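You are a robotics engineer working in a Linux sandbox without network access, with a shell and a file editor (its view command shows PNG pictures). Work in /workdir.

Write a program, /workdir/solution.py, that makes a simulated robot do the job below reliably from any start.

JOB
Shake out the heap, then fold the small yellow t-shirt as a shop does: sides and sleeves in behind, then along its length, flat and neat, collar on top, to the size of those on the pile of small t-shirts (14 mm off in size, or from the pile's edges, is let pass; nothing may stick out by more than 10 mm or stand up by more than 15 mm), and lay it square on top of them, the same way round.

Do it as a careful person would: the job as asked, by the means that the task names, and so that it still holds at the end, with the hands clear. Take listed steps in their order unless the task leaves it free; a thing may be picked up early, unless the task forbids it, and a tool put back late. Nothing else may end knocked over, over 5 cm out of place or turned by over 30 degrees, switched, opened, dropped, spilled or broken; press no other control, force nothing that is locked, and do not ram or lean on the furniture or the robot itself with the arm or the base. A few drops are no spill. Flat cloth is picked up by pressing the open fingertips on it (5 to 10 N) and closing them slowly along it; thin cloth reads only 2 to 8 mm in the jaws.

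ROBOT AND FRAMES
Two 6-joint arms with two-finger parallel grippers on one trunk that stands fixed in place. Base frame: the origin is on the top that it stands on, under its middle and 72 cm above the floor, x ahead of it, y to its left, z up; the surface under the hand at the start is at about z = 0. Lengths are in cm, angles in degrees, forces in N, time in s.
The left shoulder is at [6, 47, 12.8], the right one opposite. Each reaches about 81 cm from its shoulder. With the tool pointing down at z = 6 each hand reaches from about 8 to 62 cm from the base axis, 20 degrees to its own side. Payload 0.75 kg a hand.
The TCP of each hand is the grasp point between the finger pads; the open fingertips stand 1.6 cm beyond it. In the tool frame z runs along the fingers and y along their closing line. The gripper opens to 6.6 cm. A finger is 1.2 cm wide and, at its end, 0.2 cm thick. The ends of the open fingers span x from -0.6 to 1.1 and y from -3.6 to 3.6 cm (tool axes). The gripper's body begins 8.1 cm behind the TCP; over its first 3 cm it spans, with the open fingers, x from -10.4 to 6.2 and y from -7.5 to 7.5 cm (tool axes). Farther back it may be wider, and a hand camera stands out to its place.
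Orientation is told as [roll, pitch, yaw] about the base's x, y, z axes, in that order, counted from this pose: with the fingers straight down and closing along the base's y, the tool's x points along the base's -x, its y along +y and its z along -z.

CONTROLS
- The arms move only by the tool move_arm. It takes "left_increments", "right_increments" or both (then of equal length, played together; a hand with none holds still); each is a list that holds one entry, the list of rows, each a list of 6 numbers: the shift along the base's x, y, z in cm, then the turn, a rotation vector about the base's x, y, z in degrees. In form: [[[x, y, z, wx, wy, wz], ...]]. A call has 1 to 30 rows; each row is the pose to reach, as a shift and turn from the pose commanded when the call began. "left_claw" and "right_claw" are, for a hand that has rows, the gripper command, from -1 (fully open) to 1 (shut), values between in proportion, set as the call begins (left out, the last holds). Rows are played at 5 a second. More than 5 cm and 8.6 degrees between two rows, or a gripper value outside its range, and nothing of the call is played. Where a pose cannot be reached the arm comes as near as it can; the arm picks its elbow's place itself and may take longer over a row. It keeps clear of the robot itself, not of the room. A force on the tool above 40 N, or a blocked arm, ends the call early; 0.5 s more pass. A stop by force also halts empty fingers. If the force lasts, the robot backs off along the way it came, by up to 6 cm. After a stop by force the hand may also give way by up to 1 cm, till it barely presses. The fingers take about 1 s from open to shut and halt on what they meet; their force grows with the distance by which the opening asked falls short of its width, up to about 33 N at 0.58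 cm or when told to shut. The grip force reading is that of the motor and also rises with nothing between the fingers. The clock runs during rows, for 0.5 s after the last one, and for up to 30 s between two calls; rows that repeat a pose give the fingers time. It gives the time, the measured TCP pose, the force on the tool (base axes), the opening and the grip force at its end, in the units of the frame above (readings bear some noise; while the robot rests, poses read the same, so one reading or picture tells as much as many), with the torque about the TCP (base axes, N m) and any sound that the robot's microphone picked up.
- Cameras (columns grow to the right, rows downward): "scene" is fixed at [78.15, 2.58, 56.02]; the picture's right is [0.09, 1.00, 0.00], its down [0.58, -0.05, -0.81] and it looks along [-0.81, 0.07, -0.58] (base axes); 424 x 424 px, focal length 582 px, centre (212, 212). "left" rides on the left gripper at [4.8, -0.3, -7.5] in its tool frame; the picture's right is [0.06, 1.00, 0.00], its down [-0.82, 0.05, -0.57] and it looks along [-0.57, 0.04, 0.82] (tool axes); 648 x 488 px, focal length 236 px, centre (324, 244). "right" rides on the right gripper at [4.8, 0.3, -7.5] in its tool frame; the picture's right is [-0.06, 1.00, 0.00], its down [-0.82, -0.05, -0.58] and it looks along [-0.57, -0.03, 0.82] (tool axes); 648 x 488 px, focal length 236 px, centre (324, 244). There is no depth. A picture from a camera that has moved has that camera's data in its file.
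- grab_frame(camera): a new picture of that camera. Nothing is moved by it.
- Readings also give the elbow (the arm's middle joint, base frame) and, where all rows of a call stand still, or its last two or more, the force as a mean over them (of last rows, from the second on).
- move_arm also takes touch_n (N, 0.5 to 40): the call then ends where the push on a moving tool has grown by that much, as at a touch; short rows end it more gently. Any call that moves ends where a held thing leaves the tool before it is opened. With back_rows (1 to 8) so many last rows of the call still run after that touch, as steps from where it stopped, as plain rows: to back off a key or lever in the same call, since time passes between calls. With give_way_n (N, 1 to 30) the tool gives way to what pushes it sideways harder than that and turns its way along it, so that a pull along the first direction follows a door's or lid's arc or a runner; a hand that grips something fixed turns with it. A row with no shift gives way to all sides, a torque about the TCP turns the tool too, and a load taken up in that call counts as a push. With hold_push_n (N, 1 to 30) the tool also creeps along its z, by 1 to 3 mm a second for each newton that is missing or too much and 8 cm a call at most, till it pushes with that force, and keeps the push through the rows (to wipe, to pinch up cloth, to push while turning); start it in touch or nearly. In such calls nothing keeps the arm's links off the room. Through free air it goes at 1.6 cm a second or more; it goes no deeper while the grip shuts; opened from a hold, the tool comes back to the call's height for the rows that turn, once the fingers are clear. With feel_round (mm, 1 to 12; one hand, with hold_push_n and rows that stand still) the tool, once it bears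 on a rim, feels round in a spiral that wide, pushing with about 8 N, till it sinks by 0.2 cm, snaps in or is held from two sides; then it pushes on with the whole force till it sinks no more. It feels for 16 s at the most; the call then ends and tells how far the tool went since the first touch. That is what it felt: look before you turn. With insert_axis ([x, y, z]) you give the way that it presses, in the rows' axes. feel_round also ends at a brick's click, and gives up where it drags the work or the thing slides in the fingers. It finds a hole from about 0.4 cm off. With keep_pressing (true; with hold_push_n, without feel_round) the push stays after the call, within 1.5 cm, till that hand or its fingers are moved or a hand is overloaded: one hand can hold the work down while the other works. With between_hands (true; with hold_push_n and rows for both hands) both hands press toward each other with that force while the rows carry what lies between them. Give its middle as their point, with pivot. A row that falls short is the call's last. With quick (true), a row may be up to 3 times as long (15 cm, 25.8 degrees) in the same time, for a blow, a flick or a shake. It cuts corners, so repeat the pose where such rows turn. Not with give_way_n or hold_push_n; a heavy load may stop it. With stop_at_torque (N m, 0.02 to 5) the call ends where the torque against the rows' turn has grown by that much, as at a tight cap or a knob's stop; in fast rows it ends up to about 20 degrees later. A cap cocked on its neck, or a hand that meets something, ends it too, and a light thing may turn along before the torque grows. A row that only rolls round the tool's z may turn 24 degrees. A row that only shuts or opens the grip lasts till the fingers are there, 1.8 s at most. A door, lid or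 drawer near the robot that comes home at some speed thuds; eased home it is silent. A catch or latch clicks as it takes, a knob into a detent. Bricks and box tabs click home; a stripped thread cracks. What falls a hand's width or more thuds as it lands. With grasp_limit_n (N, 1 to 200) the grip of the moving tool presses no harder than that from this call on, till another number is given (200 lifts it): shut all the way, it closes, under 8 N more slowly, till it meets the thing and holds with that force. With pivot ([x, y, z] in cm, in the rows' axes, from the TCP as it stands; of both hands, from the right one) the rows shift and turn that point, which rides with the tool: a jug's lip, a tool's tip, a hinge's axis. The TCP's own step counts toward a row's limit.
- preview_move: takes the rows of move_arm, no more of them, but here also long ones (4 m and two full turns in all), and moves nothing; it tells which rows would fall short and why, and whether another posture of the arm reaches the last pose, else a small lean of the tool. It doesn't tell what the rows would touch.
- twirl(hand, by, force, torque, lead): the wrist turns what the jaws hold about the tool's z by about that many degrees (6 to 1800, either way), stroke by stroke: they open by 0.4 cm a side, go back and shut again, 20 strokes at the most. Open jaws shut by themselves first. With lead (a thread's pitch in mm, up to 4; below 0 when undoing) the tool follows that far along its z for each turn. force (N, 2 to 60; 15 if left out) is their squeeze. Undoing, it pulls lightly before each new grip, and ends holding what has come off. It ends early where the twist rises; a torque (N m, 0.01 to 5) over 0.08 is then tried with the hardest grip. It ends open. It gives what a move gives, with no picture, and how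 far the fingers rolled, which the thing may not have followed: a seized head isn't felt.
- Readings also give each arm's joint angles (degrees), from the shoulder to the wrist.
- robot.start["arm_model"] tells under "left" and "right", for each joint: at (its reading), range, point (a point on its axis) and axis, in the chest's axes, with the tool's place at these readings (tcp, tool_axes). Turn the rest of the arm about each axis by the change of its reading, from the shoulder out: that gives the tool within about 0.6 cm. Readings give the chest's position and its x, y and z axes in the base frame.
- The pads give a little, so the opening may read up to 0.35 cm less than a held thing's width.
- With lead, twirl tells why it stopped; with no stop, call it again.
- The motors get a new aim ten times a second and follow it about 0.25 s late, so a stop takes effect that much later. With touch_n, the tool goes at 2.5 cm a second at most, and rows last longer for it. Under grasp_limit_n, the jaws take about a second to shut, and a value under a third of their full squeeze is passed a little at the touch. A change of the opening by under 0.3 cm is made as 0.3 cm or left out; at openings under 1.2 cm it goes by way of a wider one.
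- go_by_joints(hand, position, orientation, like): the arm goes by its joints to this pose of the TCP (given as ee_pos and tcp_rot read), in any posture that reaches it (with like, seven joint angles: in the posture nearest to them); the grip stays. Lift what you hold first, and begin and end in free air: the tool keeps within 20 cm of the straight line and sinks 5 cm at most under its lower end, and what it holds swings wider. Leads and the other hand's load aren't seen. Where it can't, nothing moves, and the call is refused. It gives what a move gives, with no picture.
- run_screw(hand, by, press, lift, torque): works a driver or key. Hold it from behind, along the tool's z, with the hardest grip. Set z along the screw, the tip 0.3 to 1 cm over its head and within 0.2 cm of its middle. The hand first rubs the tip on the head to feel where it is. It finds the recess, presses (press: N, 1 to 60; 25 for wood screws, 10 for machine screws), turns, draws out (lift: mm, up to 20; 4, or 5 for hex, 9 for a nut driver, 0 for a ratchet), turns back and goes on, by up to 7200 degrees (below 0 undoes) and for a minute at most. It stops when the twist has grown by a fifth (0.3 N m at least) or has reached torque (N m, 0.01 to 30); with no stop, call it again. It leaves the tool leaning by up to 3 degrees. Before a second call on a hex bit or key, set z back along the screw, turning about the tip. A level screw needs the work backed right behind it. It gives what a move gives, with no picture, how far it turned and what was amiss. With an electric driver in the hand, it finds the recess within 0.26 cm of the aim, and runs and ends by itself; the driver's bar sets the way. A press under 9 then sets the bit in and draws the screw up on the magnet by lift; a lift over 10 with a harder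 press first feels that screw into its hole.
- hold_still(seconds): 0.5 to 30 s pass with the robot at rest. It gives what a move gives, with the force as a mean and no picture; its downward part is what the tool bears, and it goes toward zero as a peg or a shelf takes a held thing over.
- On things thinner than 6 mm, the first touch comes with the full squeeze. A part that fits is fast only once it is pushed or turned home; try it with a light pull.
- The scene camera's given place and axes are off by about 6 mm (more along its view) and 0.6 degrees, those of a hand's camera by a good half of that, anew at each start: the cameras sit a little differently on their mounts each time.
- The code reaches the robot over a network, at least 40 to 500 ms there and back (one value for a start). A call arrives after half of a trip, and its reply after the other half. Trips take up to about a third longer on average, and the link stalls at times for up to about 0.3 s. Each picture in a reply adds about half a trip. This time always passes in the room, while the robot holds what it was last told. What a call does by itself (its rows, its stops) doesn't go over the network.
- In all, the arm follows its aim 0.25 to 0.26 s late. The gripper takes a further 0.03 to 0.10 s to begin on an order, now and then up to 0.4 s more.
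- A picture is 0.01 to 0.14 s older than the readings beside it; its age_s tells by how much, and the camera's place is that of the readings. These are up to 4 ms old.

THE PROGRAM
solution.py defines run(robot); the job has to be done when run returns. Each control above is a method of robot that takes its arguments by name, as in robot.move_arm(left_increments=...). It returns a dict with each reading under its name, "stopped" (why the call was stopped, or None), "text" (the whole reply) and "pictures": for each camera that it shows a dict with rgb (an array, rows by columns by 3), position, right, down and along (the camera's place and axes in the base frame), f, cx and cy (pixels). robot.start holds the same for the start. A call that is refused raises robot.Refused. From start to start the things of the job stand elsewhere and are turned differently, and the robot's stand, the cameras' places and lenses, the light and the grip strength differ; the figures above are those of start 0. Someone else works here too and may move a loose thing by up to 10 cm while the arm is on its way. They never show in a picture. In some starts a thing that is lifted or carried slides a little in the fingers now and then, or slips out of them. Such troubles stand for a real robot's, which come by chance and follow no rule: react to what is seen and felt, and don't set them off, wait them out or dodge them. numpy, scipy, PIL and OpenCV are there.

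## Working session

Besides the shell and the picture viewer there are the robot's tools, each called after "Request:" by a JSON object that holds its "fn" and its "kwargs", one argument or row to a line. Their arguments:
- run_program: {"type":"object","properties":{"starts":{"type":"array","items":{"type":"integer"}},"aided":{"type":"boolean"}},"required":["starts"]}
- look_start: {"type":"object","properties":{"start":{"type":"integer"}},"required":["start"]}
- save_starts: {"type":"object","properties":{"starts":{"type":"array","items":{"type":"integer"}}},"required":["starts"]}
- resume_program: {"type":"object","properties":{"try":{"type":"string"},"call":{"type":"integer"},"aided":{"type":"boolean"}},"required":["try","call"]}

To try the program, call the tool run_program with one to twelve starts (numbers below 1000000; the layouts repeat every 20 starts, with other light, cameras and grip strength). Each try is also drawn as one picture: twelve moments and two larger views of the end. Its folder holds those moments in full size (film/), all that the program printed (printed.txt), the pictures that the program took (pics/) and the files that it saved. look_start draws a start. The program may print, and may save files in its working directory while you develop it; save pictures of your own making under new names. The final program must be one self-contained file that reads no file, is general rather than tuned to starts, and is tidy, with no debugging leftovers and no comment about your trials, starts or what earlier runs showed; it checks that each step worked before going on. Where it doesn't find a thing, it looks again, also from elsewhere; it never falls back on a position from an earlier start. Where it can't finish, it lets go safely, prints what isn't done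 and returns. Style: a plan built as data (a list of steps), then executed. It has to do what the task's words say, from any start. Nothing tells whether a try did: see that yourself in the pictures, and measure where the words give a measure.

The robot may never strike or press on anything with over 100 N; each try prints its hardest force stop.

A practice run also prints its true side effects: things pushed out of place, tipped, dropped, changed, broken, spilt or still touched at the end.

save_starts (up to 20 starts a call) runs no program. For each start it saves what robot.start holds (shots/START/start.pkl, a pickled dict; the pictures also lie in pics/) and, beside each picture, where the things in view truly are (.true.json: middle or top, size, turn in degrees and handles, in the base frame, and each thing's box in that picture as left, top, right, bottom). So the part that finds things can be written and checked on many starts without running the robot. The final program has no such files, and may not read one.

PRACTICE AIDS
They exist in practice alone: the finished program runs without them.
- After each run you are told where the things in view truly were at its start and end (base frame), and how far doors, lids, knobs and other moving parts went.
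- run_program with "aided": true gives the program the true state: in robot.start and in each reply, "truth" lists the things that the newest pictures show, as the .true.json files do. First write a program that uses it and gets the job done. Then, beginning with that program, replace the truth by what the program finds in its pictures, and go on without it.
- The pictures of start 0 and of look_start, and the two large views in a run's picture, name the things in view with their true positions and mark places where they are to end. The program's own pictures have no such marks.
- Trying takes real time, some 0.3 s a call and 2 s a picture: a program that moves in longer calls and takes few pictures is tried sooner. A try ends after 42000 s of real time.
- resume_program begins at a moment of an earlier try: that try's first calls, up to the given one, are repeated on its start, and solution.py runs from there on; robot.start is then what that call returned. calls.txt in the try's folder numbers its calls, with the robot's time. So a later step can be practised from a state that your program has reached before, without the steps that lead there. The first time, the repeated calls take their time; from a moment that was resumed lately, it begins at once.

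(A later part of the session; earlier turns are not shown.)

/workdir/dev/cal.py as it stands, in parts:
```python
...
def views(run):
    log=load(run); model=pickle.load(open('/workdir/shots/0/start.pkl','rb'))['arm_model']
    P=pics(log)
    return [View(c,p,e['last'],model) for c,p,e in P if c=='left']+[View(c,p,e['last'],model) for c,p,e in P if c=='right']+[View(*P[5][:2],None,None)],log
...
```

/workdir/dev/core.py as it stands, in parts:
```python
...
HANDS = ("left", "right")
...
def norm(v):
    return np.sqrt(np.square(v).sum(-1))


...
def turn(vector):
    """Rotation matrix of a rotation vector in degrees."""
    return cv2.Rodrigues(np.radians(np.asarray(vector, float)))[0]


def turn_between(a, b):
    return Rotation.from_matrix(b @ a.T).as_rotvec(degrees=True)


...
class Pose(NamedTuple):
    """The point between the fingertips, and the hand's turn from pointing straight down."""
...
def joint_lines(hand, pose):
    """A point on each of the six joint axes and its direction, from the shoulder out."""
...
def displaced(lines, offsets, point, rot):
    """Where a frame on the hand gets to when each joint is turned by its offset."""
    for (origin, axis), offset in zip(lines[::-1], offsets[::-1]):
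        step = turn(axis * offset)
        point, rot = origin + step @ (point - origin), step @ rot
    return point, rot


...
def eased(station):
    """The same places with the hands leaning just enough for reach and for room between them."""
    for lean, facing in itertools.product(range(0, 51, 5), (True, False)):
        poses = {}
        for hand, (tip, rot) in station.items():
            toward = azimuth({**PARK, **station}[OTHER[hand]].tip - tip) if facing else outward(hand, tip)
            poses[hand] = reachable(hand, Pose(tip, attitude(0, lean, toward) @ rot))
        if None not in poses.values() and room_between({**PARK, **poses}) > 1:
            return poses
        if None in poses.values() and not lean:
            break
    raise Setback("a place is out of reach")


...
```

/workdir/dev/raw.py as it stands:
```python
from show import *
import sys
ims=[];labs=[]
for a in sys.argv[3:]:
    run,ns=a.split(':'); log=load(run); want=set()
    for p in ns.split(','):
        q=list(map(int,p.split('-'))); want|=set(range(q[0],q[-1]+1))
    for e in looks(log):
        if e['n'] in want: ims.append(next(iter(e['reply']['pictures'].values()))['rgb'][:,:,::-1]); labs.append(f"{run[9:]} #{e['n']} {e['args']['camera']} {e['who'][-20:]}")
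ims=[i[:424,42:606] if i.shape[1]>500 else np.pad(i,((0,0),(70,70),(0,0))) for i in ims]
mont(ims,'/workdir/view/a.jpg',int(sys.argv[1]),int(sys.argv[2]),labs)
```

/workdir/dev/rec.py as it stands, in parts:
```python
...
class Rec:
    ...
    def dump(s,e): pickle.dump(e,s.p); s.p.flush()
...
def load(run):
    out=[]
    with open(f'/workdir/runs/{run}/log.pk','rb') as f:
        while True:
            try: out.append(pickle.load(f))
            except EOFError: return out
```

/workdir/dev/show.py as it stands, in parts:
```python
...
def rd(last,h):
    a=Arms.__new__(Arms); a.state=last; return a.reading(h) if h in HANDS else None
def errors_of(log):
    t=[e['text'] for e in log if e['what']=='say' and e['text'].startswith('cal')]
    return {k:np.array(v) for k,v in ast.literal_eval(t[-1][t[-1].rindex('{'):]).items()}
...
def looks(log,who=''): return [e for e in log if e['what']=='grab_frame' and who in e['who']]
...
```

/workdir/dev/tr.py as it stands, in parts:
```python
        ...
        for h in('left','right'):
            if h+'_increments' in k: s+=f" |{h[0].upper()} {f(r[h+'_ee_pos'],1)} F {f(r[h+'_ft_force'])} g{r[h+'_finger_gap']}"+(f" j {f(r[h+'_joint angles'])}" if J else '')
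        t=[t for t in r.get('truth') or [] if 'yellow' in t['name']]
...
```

View /workdir/view/a.jpg

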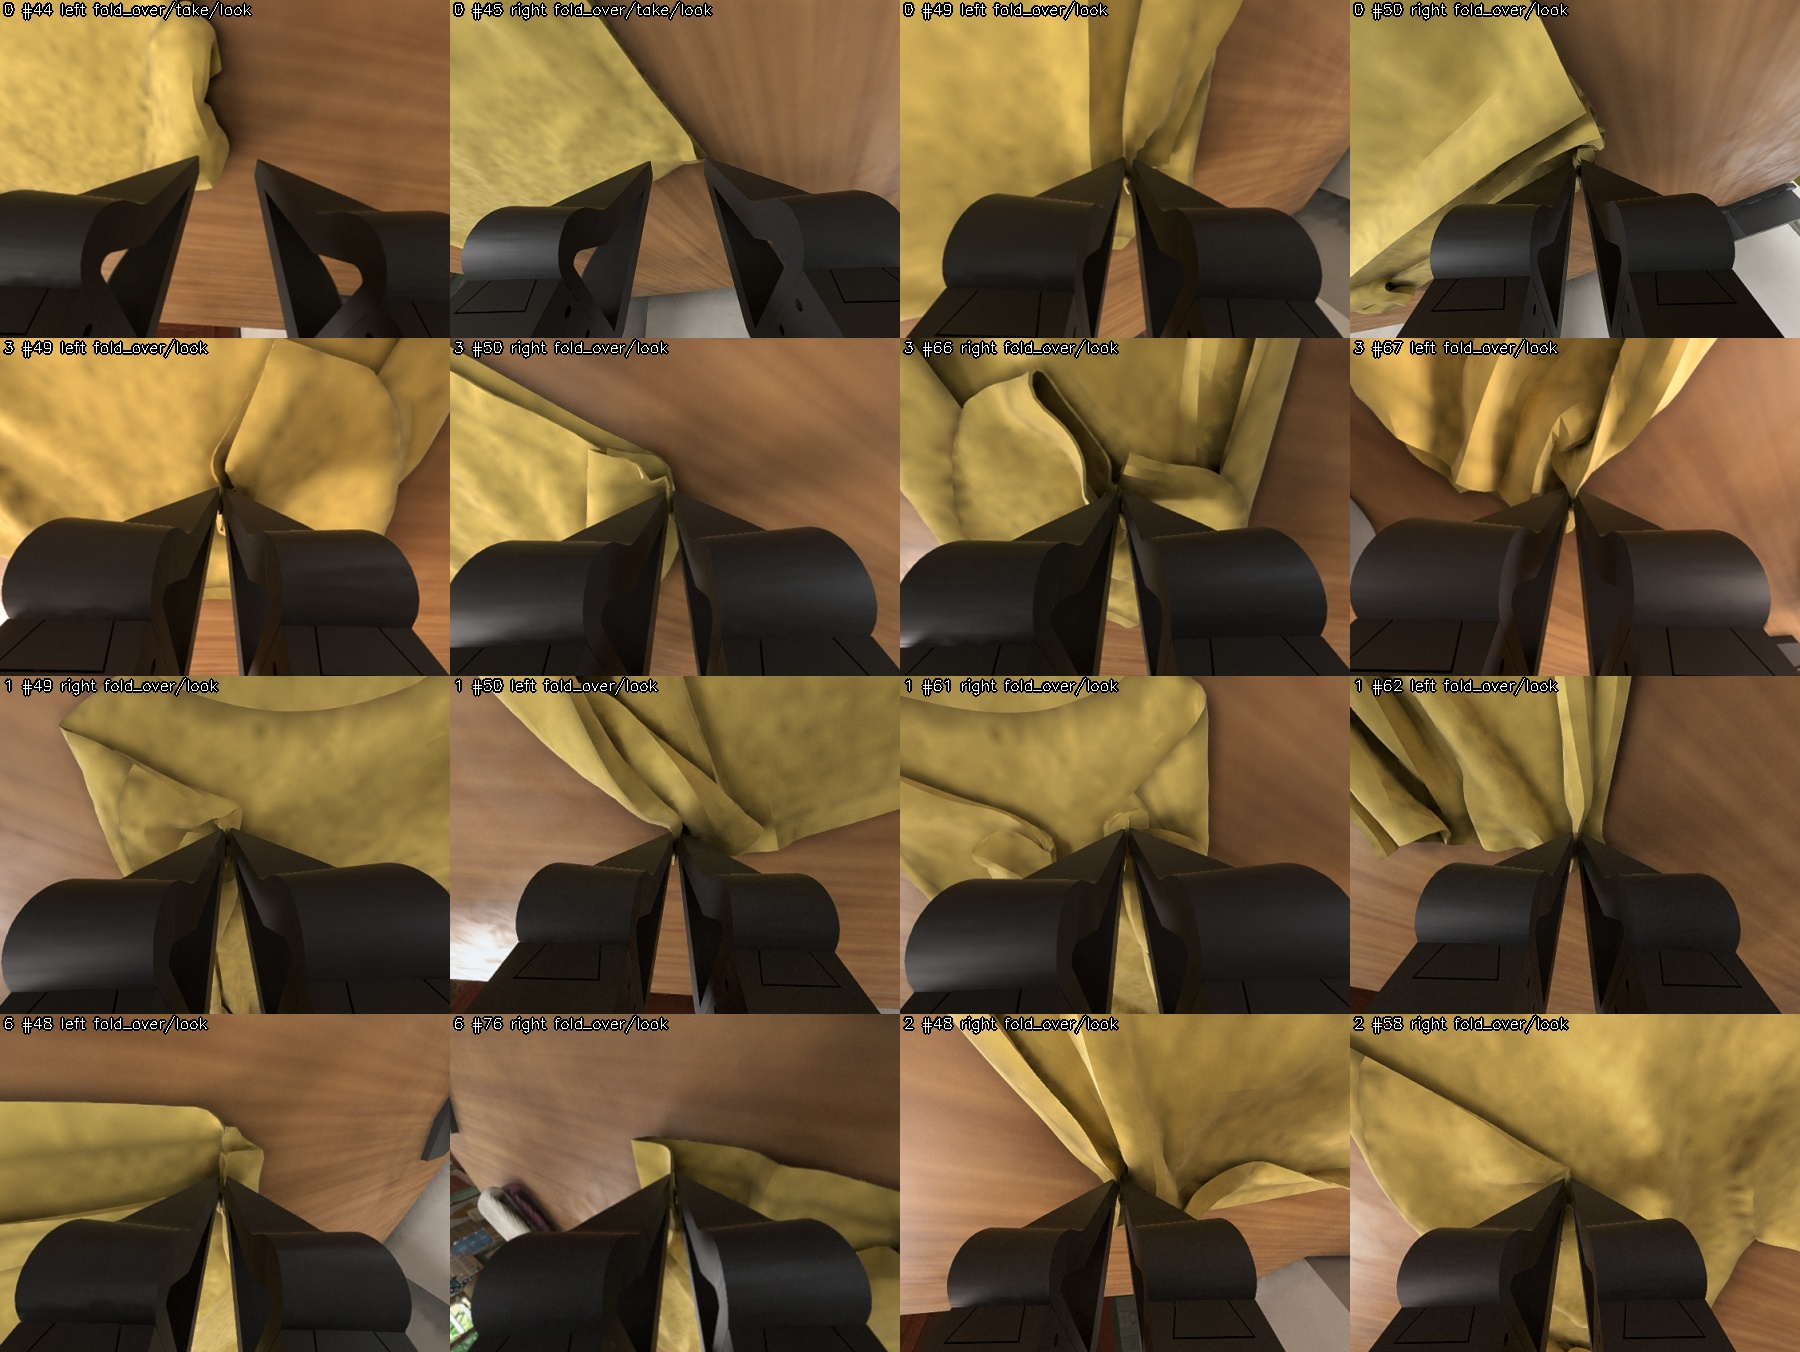

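```bash
cd /workdir/dev && cat > pin.py <<'E'
from show import *
import sys
for run in sys.argv[1:]:
    log=load(run); err=errors_of(log); prev=None
    for e in log:
        if e['what']!='move_arm': continue
        if 'hold_push_n' in e['args']:
            s=f"{run[9:]:>2}#{e['n']:<3} {e['who'][:14]:14} dt{e['reply']['t']-prev['reply']['t']:.1f}"
            for h in HANDS:
                if h+'_increments' in e['args']:
                    P=[]
                    for r in (prev['reply'],e['reply']):
                        q=rd(r,h); P.append(Pose(*displaced(joint_lines(h,q),err[h][:6],*q)))
                    p=P[1]
                    s+=f" |{h[0]} ({p.tip[0]:.0f},{p.tip[1]:.0f}) z{P[0].tip[2]:.1f}>{p.tip[2]:.1f} slid{norm((p.tip-P[0].tip)[:2]):.1f} lean{np.degrees(np.arcsin(p.rot[2,0])):.0f} roll{np.degrees(np.arcsin(p.rot[2,1])):.0f} Fz{prev['reply'][h+'_ft_force'][2]:.0f}>{e['reply'][h+'_ft_force'][2]:.0f} g{e['reply'][h+'_finger_gap']}"
            print(s)
        prev=e
E
python3 pin.py 010_start{0,3,4,6,12,17,5,10}; OMP_NUM_THREADS=1 python3 - <<'E'
from show import *
for r in (0,6,15,10,3):
    print(r,[(e['n'],e['args']['camera'][0],e['who'][:12]) for e in looks(load(f'010_start{r}')) if e['n']>75 and 'survey' not in e['who']])
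E
```

```text
 0#17  fling/take     dt6.1 |l (45,15) z0.3>0.2 slid0.2 lean0 roll-1 Fz6>12 g0.29 |r (27,4) z0.4>0.4 slid0.1 lean0 roll0 Fz9>11 g0.43
 0#35  fling/take     dt6.0 |l (24,18) z0.2>0.2 slid0.4 lean1 roll-0 Fz9>11 g0.32 |r (23,-6) z0.5>0.4 slid0.3 lean0 roll0 Fz7>11 g0.4
 0#47  fold_over/take dt2.3 |l (39,22) z0.4>0.4 slid0.4 lean0 roll-0 Fz14>14 g0.29 |r (14,18) z0.9>0.9 slid0.7 lean22 roll0 Fz7>10 g0.29
 0#64  fold_over/take dt2.3 |l (15,-9) z0.2>0.2 slid0.2 lean10 roll0 Fz7>12 g0.25 |r (35,-9) z0.6>0.5 slid0.3 lean0 roll1 Fz5>10 g0.32
 0#81  take           dt2.5 |l (43,13) z0.5>0.5 slid0.7 lean11 roll-0 Fz14>12 g0.22 |r (44,0) z0.8>0.8 slid0.6 lean31 roll-1 Fz6>10 g0.0
 0#90  take           dt2.6 |l (44,14) z0.5>0.4 slid0.3 lean0 roll0 Fz6>9 g0.25 |r (46,0) z0.9>0.9 slid0.7 lean41 roll-1 Fz8>12 g0.0
 0#107 take           dt6.1 |r (46,15) z1.1>1.1 slid1.8 lean41 roll-0 Fz7>11 g0.25
 3#17  fling/take     dt6.1 |l (46,13) z0.3>0.2 slid0.2 lean0 roll-0 Fz5>12 g0.29 |r (27,6) z0.1>-0.1 slid0.1 lean10 roll0 Fz4>12 g0.39
 3#35  fling/take     dt6.1 |l (41,13) z0.2>0.1 slid0.2 lean0 roll1 Fz4>11 g0.28 |r (43,-10) z0.2>-0.0 slid0.4 lean0 roll1 Fz4>10 g0.26
 3#47  fold_over/take dt2.3 |l (36,19) z0.2>0.2 slid0.2 lean1 roll-1 Fz6>10 g0.21 |r (12,12) z0.2>0.0 slid0.3 lean11 roll1 Fz5>12 g0.21
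 3#64  fold_over/take dt2.3 |l (12,-15) z0.7>0.7 slid0.3 lean21 roll1 Fz7>11 g0.25 |r (35,-19) z0.1>0.0 slid0.2 lean1 roll0 Fz5>11 g0.21
 3#81  take           dt2.1 |l (39,9) z0.5>0.4 slid0.3 lean0 roll0 Fz10>12 g0.29 |r (40,-5) z0.8>0.6 slid0.5 lean41 roll-1 Fz5>10 g0.24
 3#110 take           dt1.9 |r (26,-3) z0.4>-0.2 slid0.1 lean0 roll-0 Fz9>16 g0.0
 4#17  fling/take     dt6.0 |l (45,13) z0.4>0.4 slid0.0 lean20 roll-0 Fz7>11 g0.3 |r (35,-4) z0.2>0.2 slid0.4 lean0 roll0 Fz6>10 g0.25
 4#35  fling/take     dt6.0 |l (24,12) z0.3>0.2 slid0.3 lean1 roll-0 Fz7>13 g0.5 |r (22,-11) z0.3>0.2 slid0.3 lean1 roll-0 Fz8>12 g0.25
 4#47  fold_over/take dt5.9 |l (35,19) z0.3>0.3 slid0.4 lean0 roll-1 Fz12>12 g0.28 |r (14,13) z0.7>0.5 slid0.4 lean11 roll0 Fz4>11 g0.3
 4#64  fold_over/take dt6.0 |l (18,-17) z0.8>0.6 slid0.7 lean22 roll0 Fz5>10 g0.35 |r (37,-12) z0.4>0.3 slid0.3 lean0 roll0 Fz8>11 g0.33
 4#81  take           dt2.6 |l (40,13) z0.5>0.5 slid0.5 lean10 roll0 Fz12>12 g0.23 |r (44,2) z0.9>0.9 slid0.4 lean42 roll-1 Fz7>12 g0.0
 4#90  take           dt2.5 |l (40,14) z0.4>0.4 slid0.5 lean0 roll0 Fz11>12 g0.17 |r (45,1) z1.0>0.9 slid0.4 lean41 roll-1 Fz6>11 g0.0
 4#107 take           dt3.0 |r (40,16) z1.0>1.0 slid1.3 lean42 roll-0 Fz6>11 g0.45
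 6#17  fling/take     dt6.0 |l (35,20) z0.0>-0.0 slid0.4 lean-0 roll-0 Fz7>11 g0.16 |r (32,0) z0.6>0.3 slid0.6 lean21 roll-0 Fz5>12 g0.36
 6#35  fling/take     dt6.0 |l (44,11) z0.2>0.1 slid0.4 lean-0 roll1 Fz6>11 g0.44 |r (44,-12) z0.2>0.0 slid0.3 lean-0 roll1 Fz4>10 g0.44
 6#46  fold_over/take dt1.8 |l (13,11) z0.5>0.4 slid0.1 lean0 roll-1 Fz10>13 g0.26
 6#56  fold_over/take dt2.0 |l (35,16) z0.2>0.2 slid0.4 lean-0 roll-0 Fz9>12 g0.0
 6#64  fold_over/take dt2.0 |l (35,15) z0.3>0.3 slid0.2 lean0 roll-0 Fz7>12 g0.28
 6#74  fold_over/take dt1.8 |r (13,-12) z-0.0>-0.1 slid0.1 lean0 roll0 Fz5>10 g0.18
 6#84  fold_over/take dt2.0 |r (31,-17) z0.0>0.0 slid0.4 lean0 roll0 Fz10>13 g0.06
 6#92  fold_over/take dt1.8 |r (30,-16) z0.1>-0.0 slid0.3 lean0 roll0 Fz4>12 g0.22
 6#108 take           dt2.4 |l (41,6) z0.7>0.7 slid0.3 lean31 roll1 Fz5>11 g0.26 |r (41,-6) z0.7>0.3 slid0.3 lean21 roll-1 Fz5>12 g0.18
 6#125 take           dt6.0 |r (27,-0) z0.3>0.1 slid0.2 lean1 roll-0 Fz5>13 g0.6
12#17  fling/take     dt3.3 |l (25,13) z0.3>0.2 slid0.2 lean1 roll-0 Fz4>10 g0.26 |r (41,0) z0.1>0.1 slid0.3 lean21 roll0 Fz7>13 g0.35
12#35  fling/take     dt6.4 |l (25,12) z0.3>0.3 slid0.3 lean1 roll-0 Fz10>12 g0.29 |r (23,-11) z0.1>-0.0 slid0.6 lean1 roll0 Fz8>12 g0.26
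12#47  fold_over/take dt6.4 |l (40,20) z0.2>0.2 slid0.3 lean0 roll-0 Fz8>9 g0.19 |r (14,13) z0.3>0.2 slid0.6 lean11 roll0 Fz5>11 g0.32
12#57  fold_over/take dt2.4 |l (16,-12) z0.6>0.5 slid0.5 lean11 roll1 Fz4>12 g0.32 |r (36,-11) z0.2>0.1 slid0.3 lean0 roll0 Fz5>14 g0.35
12#74  take           dt2.5 |l (43,11) z0.7>0.6 slid0.3 lean21 roll1 Fz5>11 g0.29 |r (46,-0) z0.7>0.2 slid0.6 lean30 roll0 Fz1>9 g0.0
12#83  take           dt2.6 |l (43,12) z0.9>0.5 slid0.3 lean21 roll1 Fz5>11 g0.19 |r (46,-0) z0.6>0.2 slid0.4 lean31 roll-1 Fz3>11 g0.0
12#112 take           dt3.4 |r (23,6) z0.6>-0.1 slid0.6 lean-1 roll1 Fz1>12 g0.0
17#17  fling/take     dt2.0 |l (44,11) z0.3>0.3 slid0.2 lean1 roll-0 Fz6>12 g0.29 |r (28,-1) z0.2>0.1 slid0.6 lean1 roll0 Fz6>13 g0.25
17#35  fling/take     dt6.1 |l (40,19) z0.1>0.0 slid0.1 lean-0 roll0 Fz4>11 g0.22 |r (39,-5) z0.3>0.2 slid0.5 lean0 roll-1 Fz8>12 g0.23
17#47  fold_over/take dt6.1 |l (50,1) z0.6>0.6 slid0.6 lean22 roll-1 Fz8>12 g0.38 |r (30,-12) z0.4>0.4 slid0.2 lean1 roll0 Fz11>10 g0.47
17#59  fold_over/take dt6.0 |l (39,22) z0.3>0.2 slid0.2 lean0 roll-1 Fz8>12 g0.38 |r (20,16) z0.7>0.7 slid0.2 lean31 roll0 Fz16>12 g0.41
17#76  take           dt6.1 |l (16,-0) z0.9>0.6 slid0.6 lean31 roll-0 Fz4>10 g0.0 |r (21,-7) z0.8>0.7 slid0.3 lean31 roll-1 Fz11>12 g0.63
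17#85  take           dt2.3 |l (16,0) z0.7>0.7 slid0.4 lean31 roll-0 Fz6>9 g0.0 |r (21,-7) z0.7>0.7 slid0.2 lean31 roll-1 Fz13>14 g0.41
17#102 take           dt6.1 |r (21,-6) z0.3>0.3 slid0.4 lean1 roll-0 Fz8>12 g0.61
 5#17  fling/take     dt2.5 |l (40,15) z0.4>0.4 slid0.3 lean-0 roll-1 Fz13>11 g0.32 |r (35,-4) z0.3>0.2 slid0.3 lean0 roll-1 Fz4>12 g0.26
 5#35  fling/take     dt6.2 |l (40,16) z0.2>0.2 slid0.3 lean-0 roll1 Fz9>11 g0.41 |r (40,-8) z0.3>0.3 slid0.3 lean0 roll-1 Fz7>11 g0.52
 5#47  fold_over/take dt6.1 |l (49,-2) z0.7>0.7 slid0.5 lean32 roll-1 Fz8>11 g0.41 |r (34,-13) z0.7>0.7 slid0.5 lean21 roll0 Fz15>12 g0.29
 5#59  fold_over/take dt2.6 |l (39,19) z0.2>0.2 slid0.1 lean0 roll-0 Fz7>12 g0.23 |r (19,12) z0.9>0.8 slid0.3 lean21 roll1 Fz6>10 g0.32
 5#71  take           dt6.1 |l (16,-7) z0.6>0.6 slid0.3 lean22 roll-0 Fz6>11 g0.0 |r (23,-13) z0.5>0.5 slid0.3 lean-20 roll1 Fz11>12 g0.81
 5#80  take           dt2.5 |l (15,-6) z0.7>0.6 slid0.5 lean22 roll-1 Fz4>10 g0.0 |r (23,-13) z0.5>0.5 slid0.3 lean-21 roll1 Fz14>12 g0.43
 5#89  take           dt1.7 |l (14,-5) z0.7>0.4 slid0.1 lean20 roll-0 Fz3>14 g0.0 |r (23,-13) z0.5>0.5 slid0.2 lean-10 roll1 Fz11>14 g0.49
 5#106 take           dt2.0 |r (15,-18) z0.1>0.1 slid0.0 lean0 roll0 Fz15>16 g0.0
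10#17  fling/take     dt3.0 |l (29,16) z0.6>0.6 slid0.2 lean31 roll-0 Fz15>15 g0.24 |r (45,11) z0.8>0.7 slid1.3 lean42 roll1 Fz6>10 g0.33
10#36  fling/take     dt6.2 |l (35,18) z0.3>0.3 slid0.2 lean-0 roll0 Fz10>10 g0.35 |r (13,12) z0.3>0.3 slid0.6 lean11 roll-1 Fz10>12 g0.46
10#48  fold_over/take dt6.3 |l (36,17) z0.3>0.3 slid0.3 lean1 roll-1 Fz11>11 g0.22 |r (14,12) z0.4>0.3 slid0.6 lean11 roll1 Fz5>12 g0.31
10#65  fold_over/take dt6.2 |l (15,-17) z0.9>0.9 slid0.7 lean32 roll1 Fz7>11 g0.35 |r (42,-15) z0.3>0.2 slid0.2 lean1 roll0 Fz7>12 g0.2
10#82  take           dt2.4 |l (42,7) z0.8>0.8 slid0.3 lean31 roll1 Fz8>11 g0.33 |r (42,-7) z0.5>0.4 slid0.2 lean10 roll-1 Fz5>11 g0.18
10#111 take           dt2.3 |r (28,-12) z0.4>0.3 slid0.2 lean0 roll1 Fz6>12 g0.15
0 [(78, 'l', 'take/look'), (79, 'r', 'take/look'), (87, 'l', 'take/look'), (88, 'r', 'take/look'), (99, 'r', 'measure/look'), (101, 'r', 'measure/look'), (103, 'r', 'measure/look'), (105, 'r', 'take/look'), (109, 'l', 'look'), (110, 'r', 'look'), (112, 'l', 'look'), (113, 'r', 'look'), (115, 'l', 'look'), (116, 'r', 'look'), (118, 'l', 'look'), (119, 'r', 'look'), (122, 'r', 'measure/look'), (124, 'r', 'measure/look'), (126, 'r', 'measure/look'), (128, 'r', 'measure/look')]
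6 [(76, 'r', 'fold_over/lo'), (82, 'r', 'fold_over/ta'), (90, 'r', 'fold_over/ta'), (94, 'r', 'fold_over/lo'), (105, 'l', 'take/look'), (106, 'r', 'take/look'), (110, 's', 'look'), (112, 'l', 'look'), (113, 'r', 'look'), (119, 'r', 'measure/look'), (121, 'r', 'measure/look'), (123, 'r', 'take/look'), (127, 'l', 'look'), (128, 'r', 'look'), (130, 'l', 'look'), (131, 'r', 'look'), (133, 'l', 'look'), (134, 'r', 'look'), (136, 'l', 'look'), (137, 'r', 'look'), (140, 'r', 'measure/look'), (142, 'r', 'measure/look'), (144, 'r', 'measure/look'), (146, 'r', 'measure/look')]
15 [(84, 'r', 'fold_over/ta'), (85, 'l', 'fold_over/ta'), (89, 'r', 'fold_over/lo'), (90, 'l', 'fold_over/lo'), (101, 'l', 'take/look'), (102, 'r', 'take/look'), (106, 's', 'look'), (108, 'l', 'look'), (109, 'r', 'look'), (115, 'r', 'measure/look'), (117, 'r', 'measure/look'), (119, 'r', 'take/look'), (124, 'l', 'look'), (125, 'r', 'look'), (127, 'l', 'look'), (128, 'r', 'look'), (130, 'l', 'look'), (131, 'r', 'look'), (133, 'l', 'look'), (134, 'r', 'look'), (137, 'r', 'measure/look'), (139, 'r', 'measure/look'), (141, 'r', 'measure/look'), (143, 'r', 'measure/look'), (146, 'r', 'slide/look'), (148, 'r', 'slide/look'), (151, 'r', 'measure/look'), (153, 'r', 'measure/look'), (155, 'r', 'measure/look'), (157, 'r', 'measure/look')]
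10 [(79, 'l', 'take/look'), (80, 'r', 'take/look'), (84, 's', 'look'), (86, 'l', 'look'), (87, 'r', 'look'), (93, 'r', 'measure/look'), (95, 'r', 'measure/look'), (98, 'r', 'slide/look'), (100, 'r', 'slide/look'), (103, 'r', 'measure/look'), (105, 'r', 'measure/look'), (107, 'r', 'measure/look'), (109, 'r', 'take/look'), (113, 'l', 'look'), (114, 'r', 'look'), (116, 'l', 'look'), (117, 'r', 'look'), (119, 'l', 'look'), (120, 'r', 'look'), (122, 'l', 'look'), (123, 'r', 'look'), (126, 'r', 'measure/look'), (128, 'r', 'measure/look'), (130, 'r', 'measure/look'), (132, 'r', 'measure/look'), (135, 'r', 'slide/look'), (137, 'r', 'slide/look'), (140, 'r', 'measure/look'), (142, 'r', 'measure/look'), (144, 'r', 'measure/look'), (146, 'r', 'measure/look')]
3 [(78, 'l', 'take/look'), (79, 'r', 'take/look'), (83, 's', 'look'), (85, 'l', 'look'), (86, 'r', 'look'), (92, 'r', 'measure/look'), (94, 'r', 'measure/look'), (97, 'r', 'slide/look'), (99, 'r', 'slide/look'), (102, 'r', 'measure/look'), (104, 'r', 'measure/look'), (106, 'r', 'measure/look'), (108, 'r', 'take/look')]
```

```bash
cd /workdir/dev && OMP_NUM_THREADS=1 python3 raw.py 5 380 010_start0:79 010_start12:72 010_start17:73,74 010_start5:68 010_start3:92,97,99,102,108 010_start6:123,128,131,134,137 010_start10:93,114,120,123,126 010_start15:115,125,131,134,137
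```

```text
(no output)
```

View /workdir/view/a.jpg

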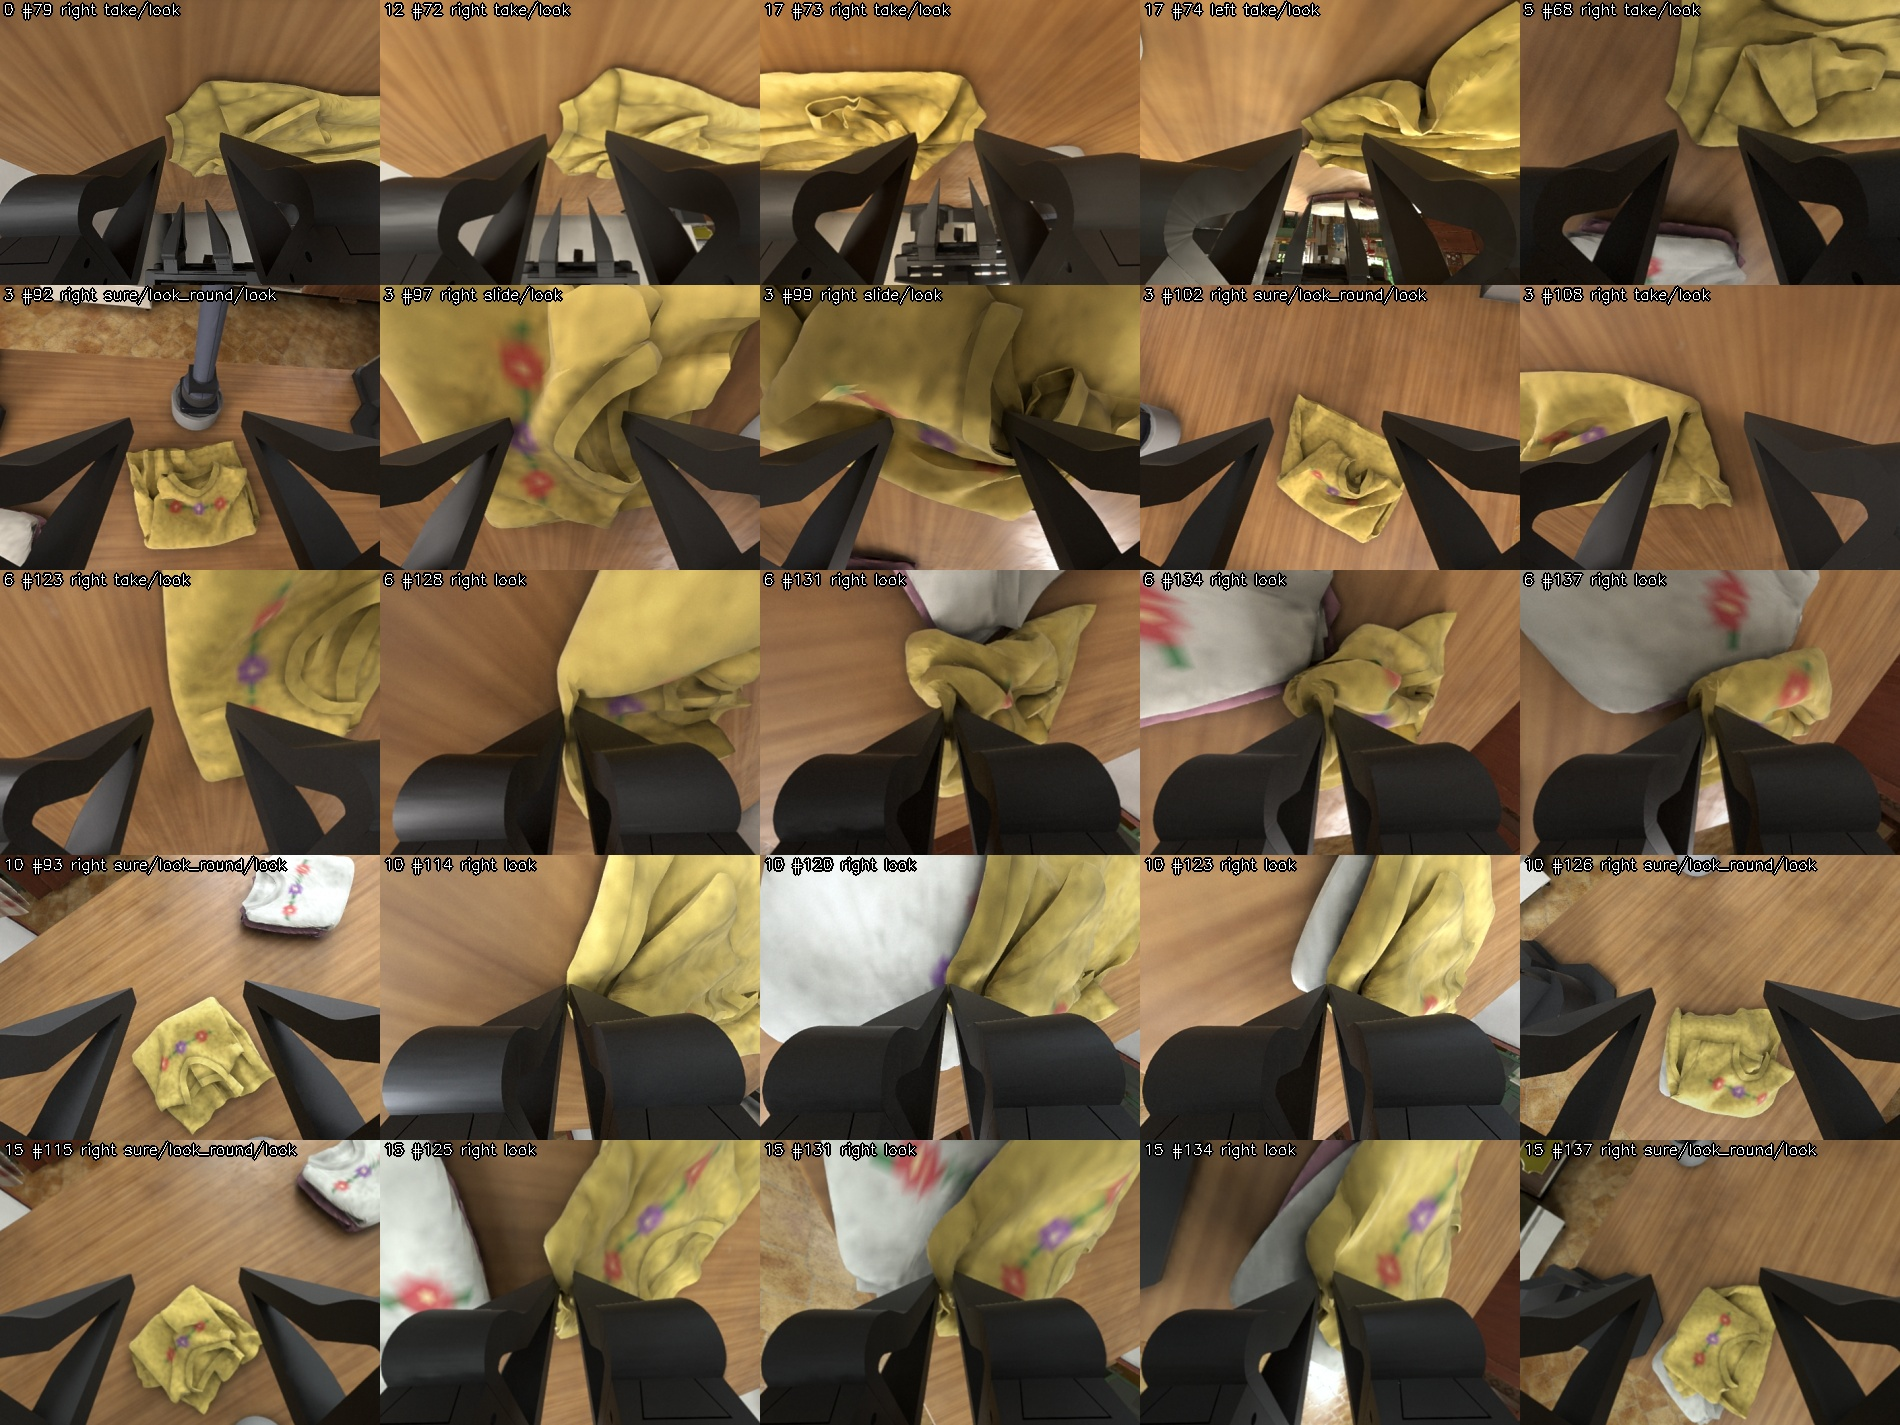

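```bash
cd /workdir/dev && cat > k1.py <<'E'
from show import *
np.set_printoptions(precision=2,suppress=True,linewidth=200)
rows=[]
for n in (0,3,4,6,15,1,12,17,2,5,9,10):
    log=load(f'010_start{n}'); st=log[0]['reply']; cmd={h:rd(st,h) for h in HANDS}; seg={h:0 for h in HANDS}; prev=st
    if n==0: print(st['arm_model']['left'])
    for e in log:
        if e['what']!='move_arm': continue
        r=e['reply']; k=e['args']; short=any('out of reach' in x for x in r)
        for h in HANDS:
            if h+'_increments' not in k: continue
            d=np.array(k[h+'_increments'][0][-1]); rot=turn(d[3:])@cmd[h].rot; cmd[h]=Pose(cmd[h].tcp+d[:3]-1.6*rot[:,2],rot); q=rd(r,h)
            kind=e['who'].split('/')[-2:]
            if r['stopped'] or short or 'hold_push_n' in k:
                seg[h]+=1; cmd[h]=q; kind=['stop'] if r['stopped'] or short else ['push']
            L=joint_lines(h,q); J=np.array([np.r_[np.cross(a,q.tcp-o),a] for o,a in L]).T
            dx=np.r_[q.tcp-cmd[h].tcp,np.radians(turn_between(cmd[h].rot,q.rot))]
            tau=J.T@np.r_[np.array(r[h+'_ft_force'])/100,r[h+'_torque']]
            rows.append(dict(n=n,h=h,seg=seg[h],call=e['n'],kind='/'.join(kind),dx=dx,dq=np.degrees(np.linalg.solve(J,dx)),tau=tau,J=J,mv=np.delete(np.subtract(r[h+'_joint angles'],prev[h+'_joint angles']),2),F=r[h+'_ft_force']))
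        prev=r
import pickle; pickle.dump(rows,open('/tmp/rows.pk','wb'))
for r in rows:
    if r['n'] in(2,) and r['h']=='right' and r['call']<62: print(r['call'],f"{r['kind']:16}",r['dx'][:3],r['dq'],r['tau'],np.round(r['mv']))
E
python3 k1.py
```

```text
{'at': [49.05, -1.85, 0.0, 76.55, -0.07, 106.07, 48.83], 'range': [[-175.0, 175.0], [-104.0, 70.0], [0.0, 0.0], [2.0, 178.0], [-175.0, 175.0], [-105.0, 126.0], [-175.0, 175.0]], 'point': [[6.0, 47.0, -4.8], [6.0, 47.0, 0.0], [6.0, 47.0, 0.0], [9.27, 43.24, 30.18], [21.91, 28.66, 35.45], [28.23, 21.38, 38.09], [28.15, 21.49, 27.62]], 'axis': [[0.0, 0.0, -1.0], [0.7553, 0.6554, 0.0], [0.0, 0.0, 0.0], [0.7553, 0.6554, 0.0], [-0.6322, 0.7285, -0.2638], [0.7551, 0.6556, 0.0011], [0.008, -0.0109, 0.9999]], 'slides': [False, False, False, False, False, False, False], 'tcp': [28.08, 21.6, 18.12], 'tool_axes': [[-1.0, 0.0027, 0.0073], [0.0028, 0.9999, 0.0109], [-0.0072, 0.0109, -0.9999]]}
1 calibrate        [0.44 0.76 0.43] [ 0.72  1.55 -2.25  0.37  0.96  0.92] [ 0.08  0.04 -2.82 -0.01 -1.45 -0.01] [-26. -39.  47.   0. -10. -25.]
4 calibrate        [-0.09  0.23  0.3 ] [-0.24  1.03 -1.73  1.13  1.9   0.35] [-0.09  0.64  3.08 -0.1   1.55  0.06] [  4.  12. -25.   1.  14. -86.]
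7 calibrate        [-0.26 -0.1   0.69] [-0.38 -0.31 -0.88  1.16  1.53 -0.9 ] [ 0.09 -0.35  0.88 -0.05  1.13 -0.02] [ 19.  12.   3.   0. -16.  48.]
10 calibrate        [-0.1   0.03  0.68] [-0.43  1.91 -4.1   1.53  3.    1.15] [ 0.4   1.24  3.32 -0.24  2.11  0.12] [ -5.  -8. -34.  12.  31. -27.]
13 take/go          [-0.07 -0.05  0.45] [-0.49  0.03 -0.93  1.4   1.56 -0.92] [-0.03 -1.43 -0.51  0.16  0.29  0.04] [ 11.  34.  21. -11. -47.   4.]
16 fling/take       [ 0.13 -0.04  0.65] [-0.6  -0.19 -0.98  1.27  1.54 -1.08] [-0.79 -4.12 -3.58 -0.05 -0.87  0.02] [ 0.  3.  2. -0. -6.  1.]
17 push             [0. 0. 0.] [-0. -0. -0.  0. -0. -0.] [ 0.52 -5.93 -2.78  0.2   0.39 -0.07] [ 0.  0.  0.  0. -0.  0.]
18 carry/go         [ 0.41  0.5  -1.97] [-0.13  1.87  0.93 -0.   -0.46  0.37] [ 0.07  2.96  1.46 -0.03 -0.48  0.07] [  4. -20. -24.  -0.  38. -10.]
19 carry/go         [ 0.23  0.06 -0.74] [-0.18 -0.26  2.05 -0.12 -1.24  0.19] [0.61 1.68 4.02 0.21 3.18 0.04] [ -2.   2. -10.   0.  14.  -2.]
20 carry/go         [ 0.41  0.47 -1.32] [-0.05  1.36  0.73 -0.17 -0.53  0.12] [ 0.13 -0.54 -4.12  0.01 -3.68  0.07] [-1. -3.  6.  0. -2. -1.]
21 carry/go         [ 0.12  0.83 -1.37] [ 0.42  1.68  0.43  0.21 -0.56 -0.1 ] [ 0.85 -0.05 -4.35  0.4  -3.91  0.08] [-1. -4.  6.  0. -2. -2.]
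22 carry/go         [ 0.64  0.34 -1.09] [-0.53  1.64 -0.03  0.12 -0.1  -0.11] [ 0.09 -0.21 -3.63  0.17 -2.87 -0.01] [-2. -4.  5.  0. -1. -2.]
23 carry/go         [ 0.51  0.4  -1.17] [-0.22  1.69  0.1  -0.08  0.    0.01] [ 0.33 -0.32 -3.7   0.27 -2.78 -0.04] [-0. -1.  2. -0. -0. -0.]
24 fling            [ 0.25 -0.03 -0.55] [-0.28  0.45  0.52 -0.11 -0.03 -0.14] [ 0.11  1.43  3.81 -0.01  2.16 -0.01] [-0. -1.  0. -0.  0. -0.]
26 carry/go         [-0.58 -0.55 -0.98] [-0.06 -0.12  2.2  -0.14 -1.15  0.53] [0.29 1.53 4.16 0.08 2.32 0.04] [-17.  26.  22.   1. -48. -17.]
27 fling/let_go     [-0.3  -0.34 -2.66] [-0.05  1.92  1.88 -0.13 -1.28  0.18] [ 0.04  3.11  1.64  0.1  -0.32  0.02] [  0.  -2. -10.   0.  14.  -0.]
28 survey/park      [ 0.84 -0.1  -1.95] [-1.11 -0.34  4.68 -0.2  -2.17 -1.19] [-0.37  2.14  1.71 -0.5  -0.02  0.04] [  7. -31. -15.  11.  34.  27.]
31 take/go          [ 0.01 -0.05 -0.33] [-0.07  0.62 -0.21  0.06  0.32  0.38] [-0.68 -1.73 -1.71 -0.2  -0.13  0.02] [ 25.  13.  51. -14. -52.  61.]
34 fling/take       [-0.09  0.06 -0.1 ] [ 0.28  0.26 -0.2  -0.32  0.16  0.7 ] [ 0.36 -4.81 -3.41  0.13 -0.11 -0.06] [-1.  7.  2.  2. -9. -2.]
35 push             [0. 0. 0.] [-0. -0. -0. -0. -0. -0.] [ 0.8  -4.99 -4.16  0.26 -0.55 -0.06] [ 0.  0.  0.  0. -0. -0.]
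36 carry/go         [ 0.37  0.22 -1.41] [-0.17  1.1   0.97 -0.14  0.04  0.85] [ 0.37  1.3  -0.31  0.13 -1.28  0.08] [-12.  -7. -59.  -0.  49. -37.]
38 carry/go         [-0.4  -0.35 -0.26] [ 0.1  -0.82  1.94 -0.17 -0.32  0.19] [ 0.17 -3.22  0.37 -0.02  2.19  0.03] [ -8.  43.  -5.   0. -34.  -9.]
39 fling/let_go     [ 0.22 -0.67 -3.48] [-0.49  3.22 -0.03 -0.28  0.18  0.  ] [ 0.26  3.42  1.47  0.06 -0.38  0.  ] [-1. -2. -7. -0. 12. -0.]
40 survey/park      [ 0.41  0.44 -1.98] [ 0.38  0.18  3.92 -0.83 -2.16 -0.06] [ 0.19  2.31  2.12 -0.24  0.17  0.04] [ -1. -53.  22.  11.  33. -12.]
43 take/go          [-0.36 -0.77 -1.39] [-0.31  0.29  1.72  0.4   0.07 -0.35] [-0.93  1.53  4.54  0.08  3.73  0.07] [  5.  48.  -5. -21. -49.  72.]
45 fold_over/take   [ 0.39 -0.72 -0.76] [-0.7   0.41  0.54 -0.01 -0.17  0.07] [-0.06 -6.09 -6.2  -0.26 -2.72  0.05] [ 1. -0.  6. -2. -8.  4.]
46 push             [0. 0. 0.] [-0. -0. -0.  0. -0. -0.] [ 0.43 -5.03  0.22  0.03  2.32  0.  ] [ 1.  0. -0.  0. -0.  0.]
47 carry/go         [ 0.06 -0.7  -1.21] [-0.42  0.13  1.83 -0.03 -0.85 -0.3 ] [ 0.14  1.05  4.3   0.01  3.69 -0.02] [ -1.   6. -12.  12.   6.  -6.]
49 fold_over/let_go [ 0.28 -0.34 -1.53] [-0.39  0.42  1.85  0.05 -0.9   0.11] [0.59 1.32 2.19 0.28 2.55 0.01] [  3.   6. -29.  -1.  23.   4.]
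50 survey/park      [ 0.53  0.74 -1.31] [ 0.45  1.63  0.67 -0.43 -0.47  0.68] [-0.1   2.13  1.02 -0.28 -0.61  0.07] [ -9. -58.  38.  12.  30. -72.]
53 take/go          [-0.17 -0.32 -0.24] [-0.13 -0.07  0.62 -0.01  0.    0.14] [-0.03 -1.41 -1.43  0.07 -0.14  0.02] [  2.  18.  43. -11. -50.  59.]
55 fold_over/take   [-0.03 -0.07  0.01] [-0.01 -0.06  0.08 -0.06  0.08  0.18] [ 0.37 -4.69 -2.36  0.34  0.51  0.01] [ 0.  4.  3. -0. -8. -0.]
56 push             [0. 0. 0.] [-0. -0. -0. -0. -0. -0.] [ 0.35 -4.18 -1.36  0.26  0.8   0.03] [ 0.  0. -0.  0. -0. -0.]
57 carry/go         [ 0.32 -0.98 -0.97] [-0.61  0.33  1.33 -0.29  0.2  -0.19] [ 0.2   0.33  3.85  0.12  3.4  -0.03] [ 21.  20. -36.  -0.  19.  22.]
59 fold_over/let_go [ 0.26 -0.7  -1.03] [-0.44 -0.91  3.69 -0.09 -1.33  0.29] [0.25 2.61 4.93 0.15 4.36 0.01] [  3.   6. -29.   0.  23.   4.]
60 survey/park      [ 0.61  0.01 -1.12] [-0.48  0.63  1.53 -0.45 -0.45 -0.1 ] [ 0.24  1.51  2.22 -0.24  0.86  0.04] [-27. -49.  21.  11.  17. -85.]
```

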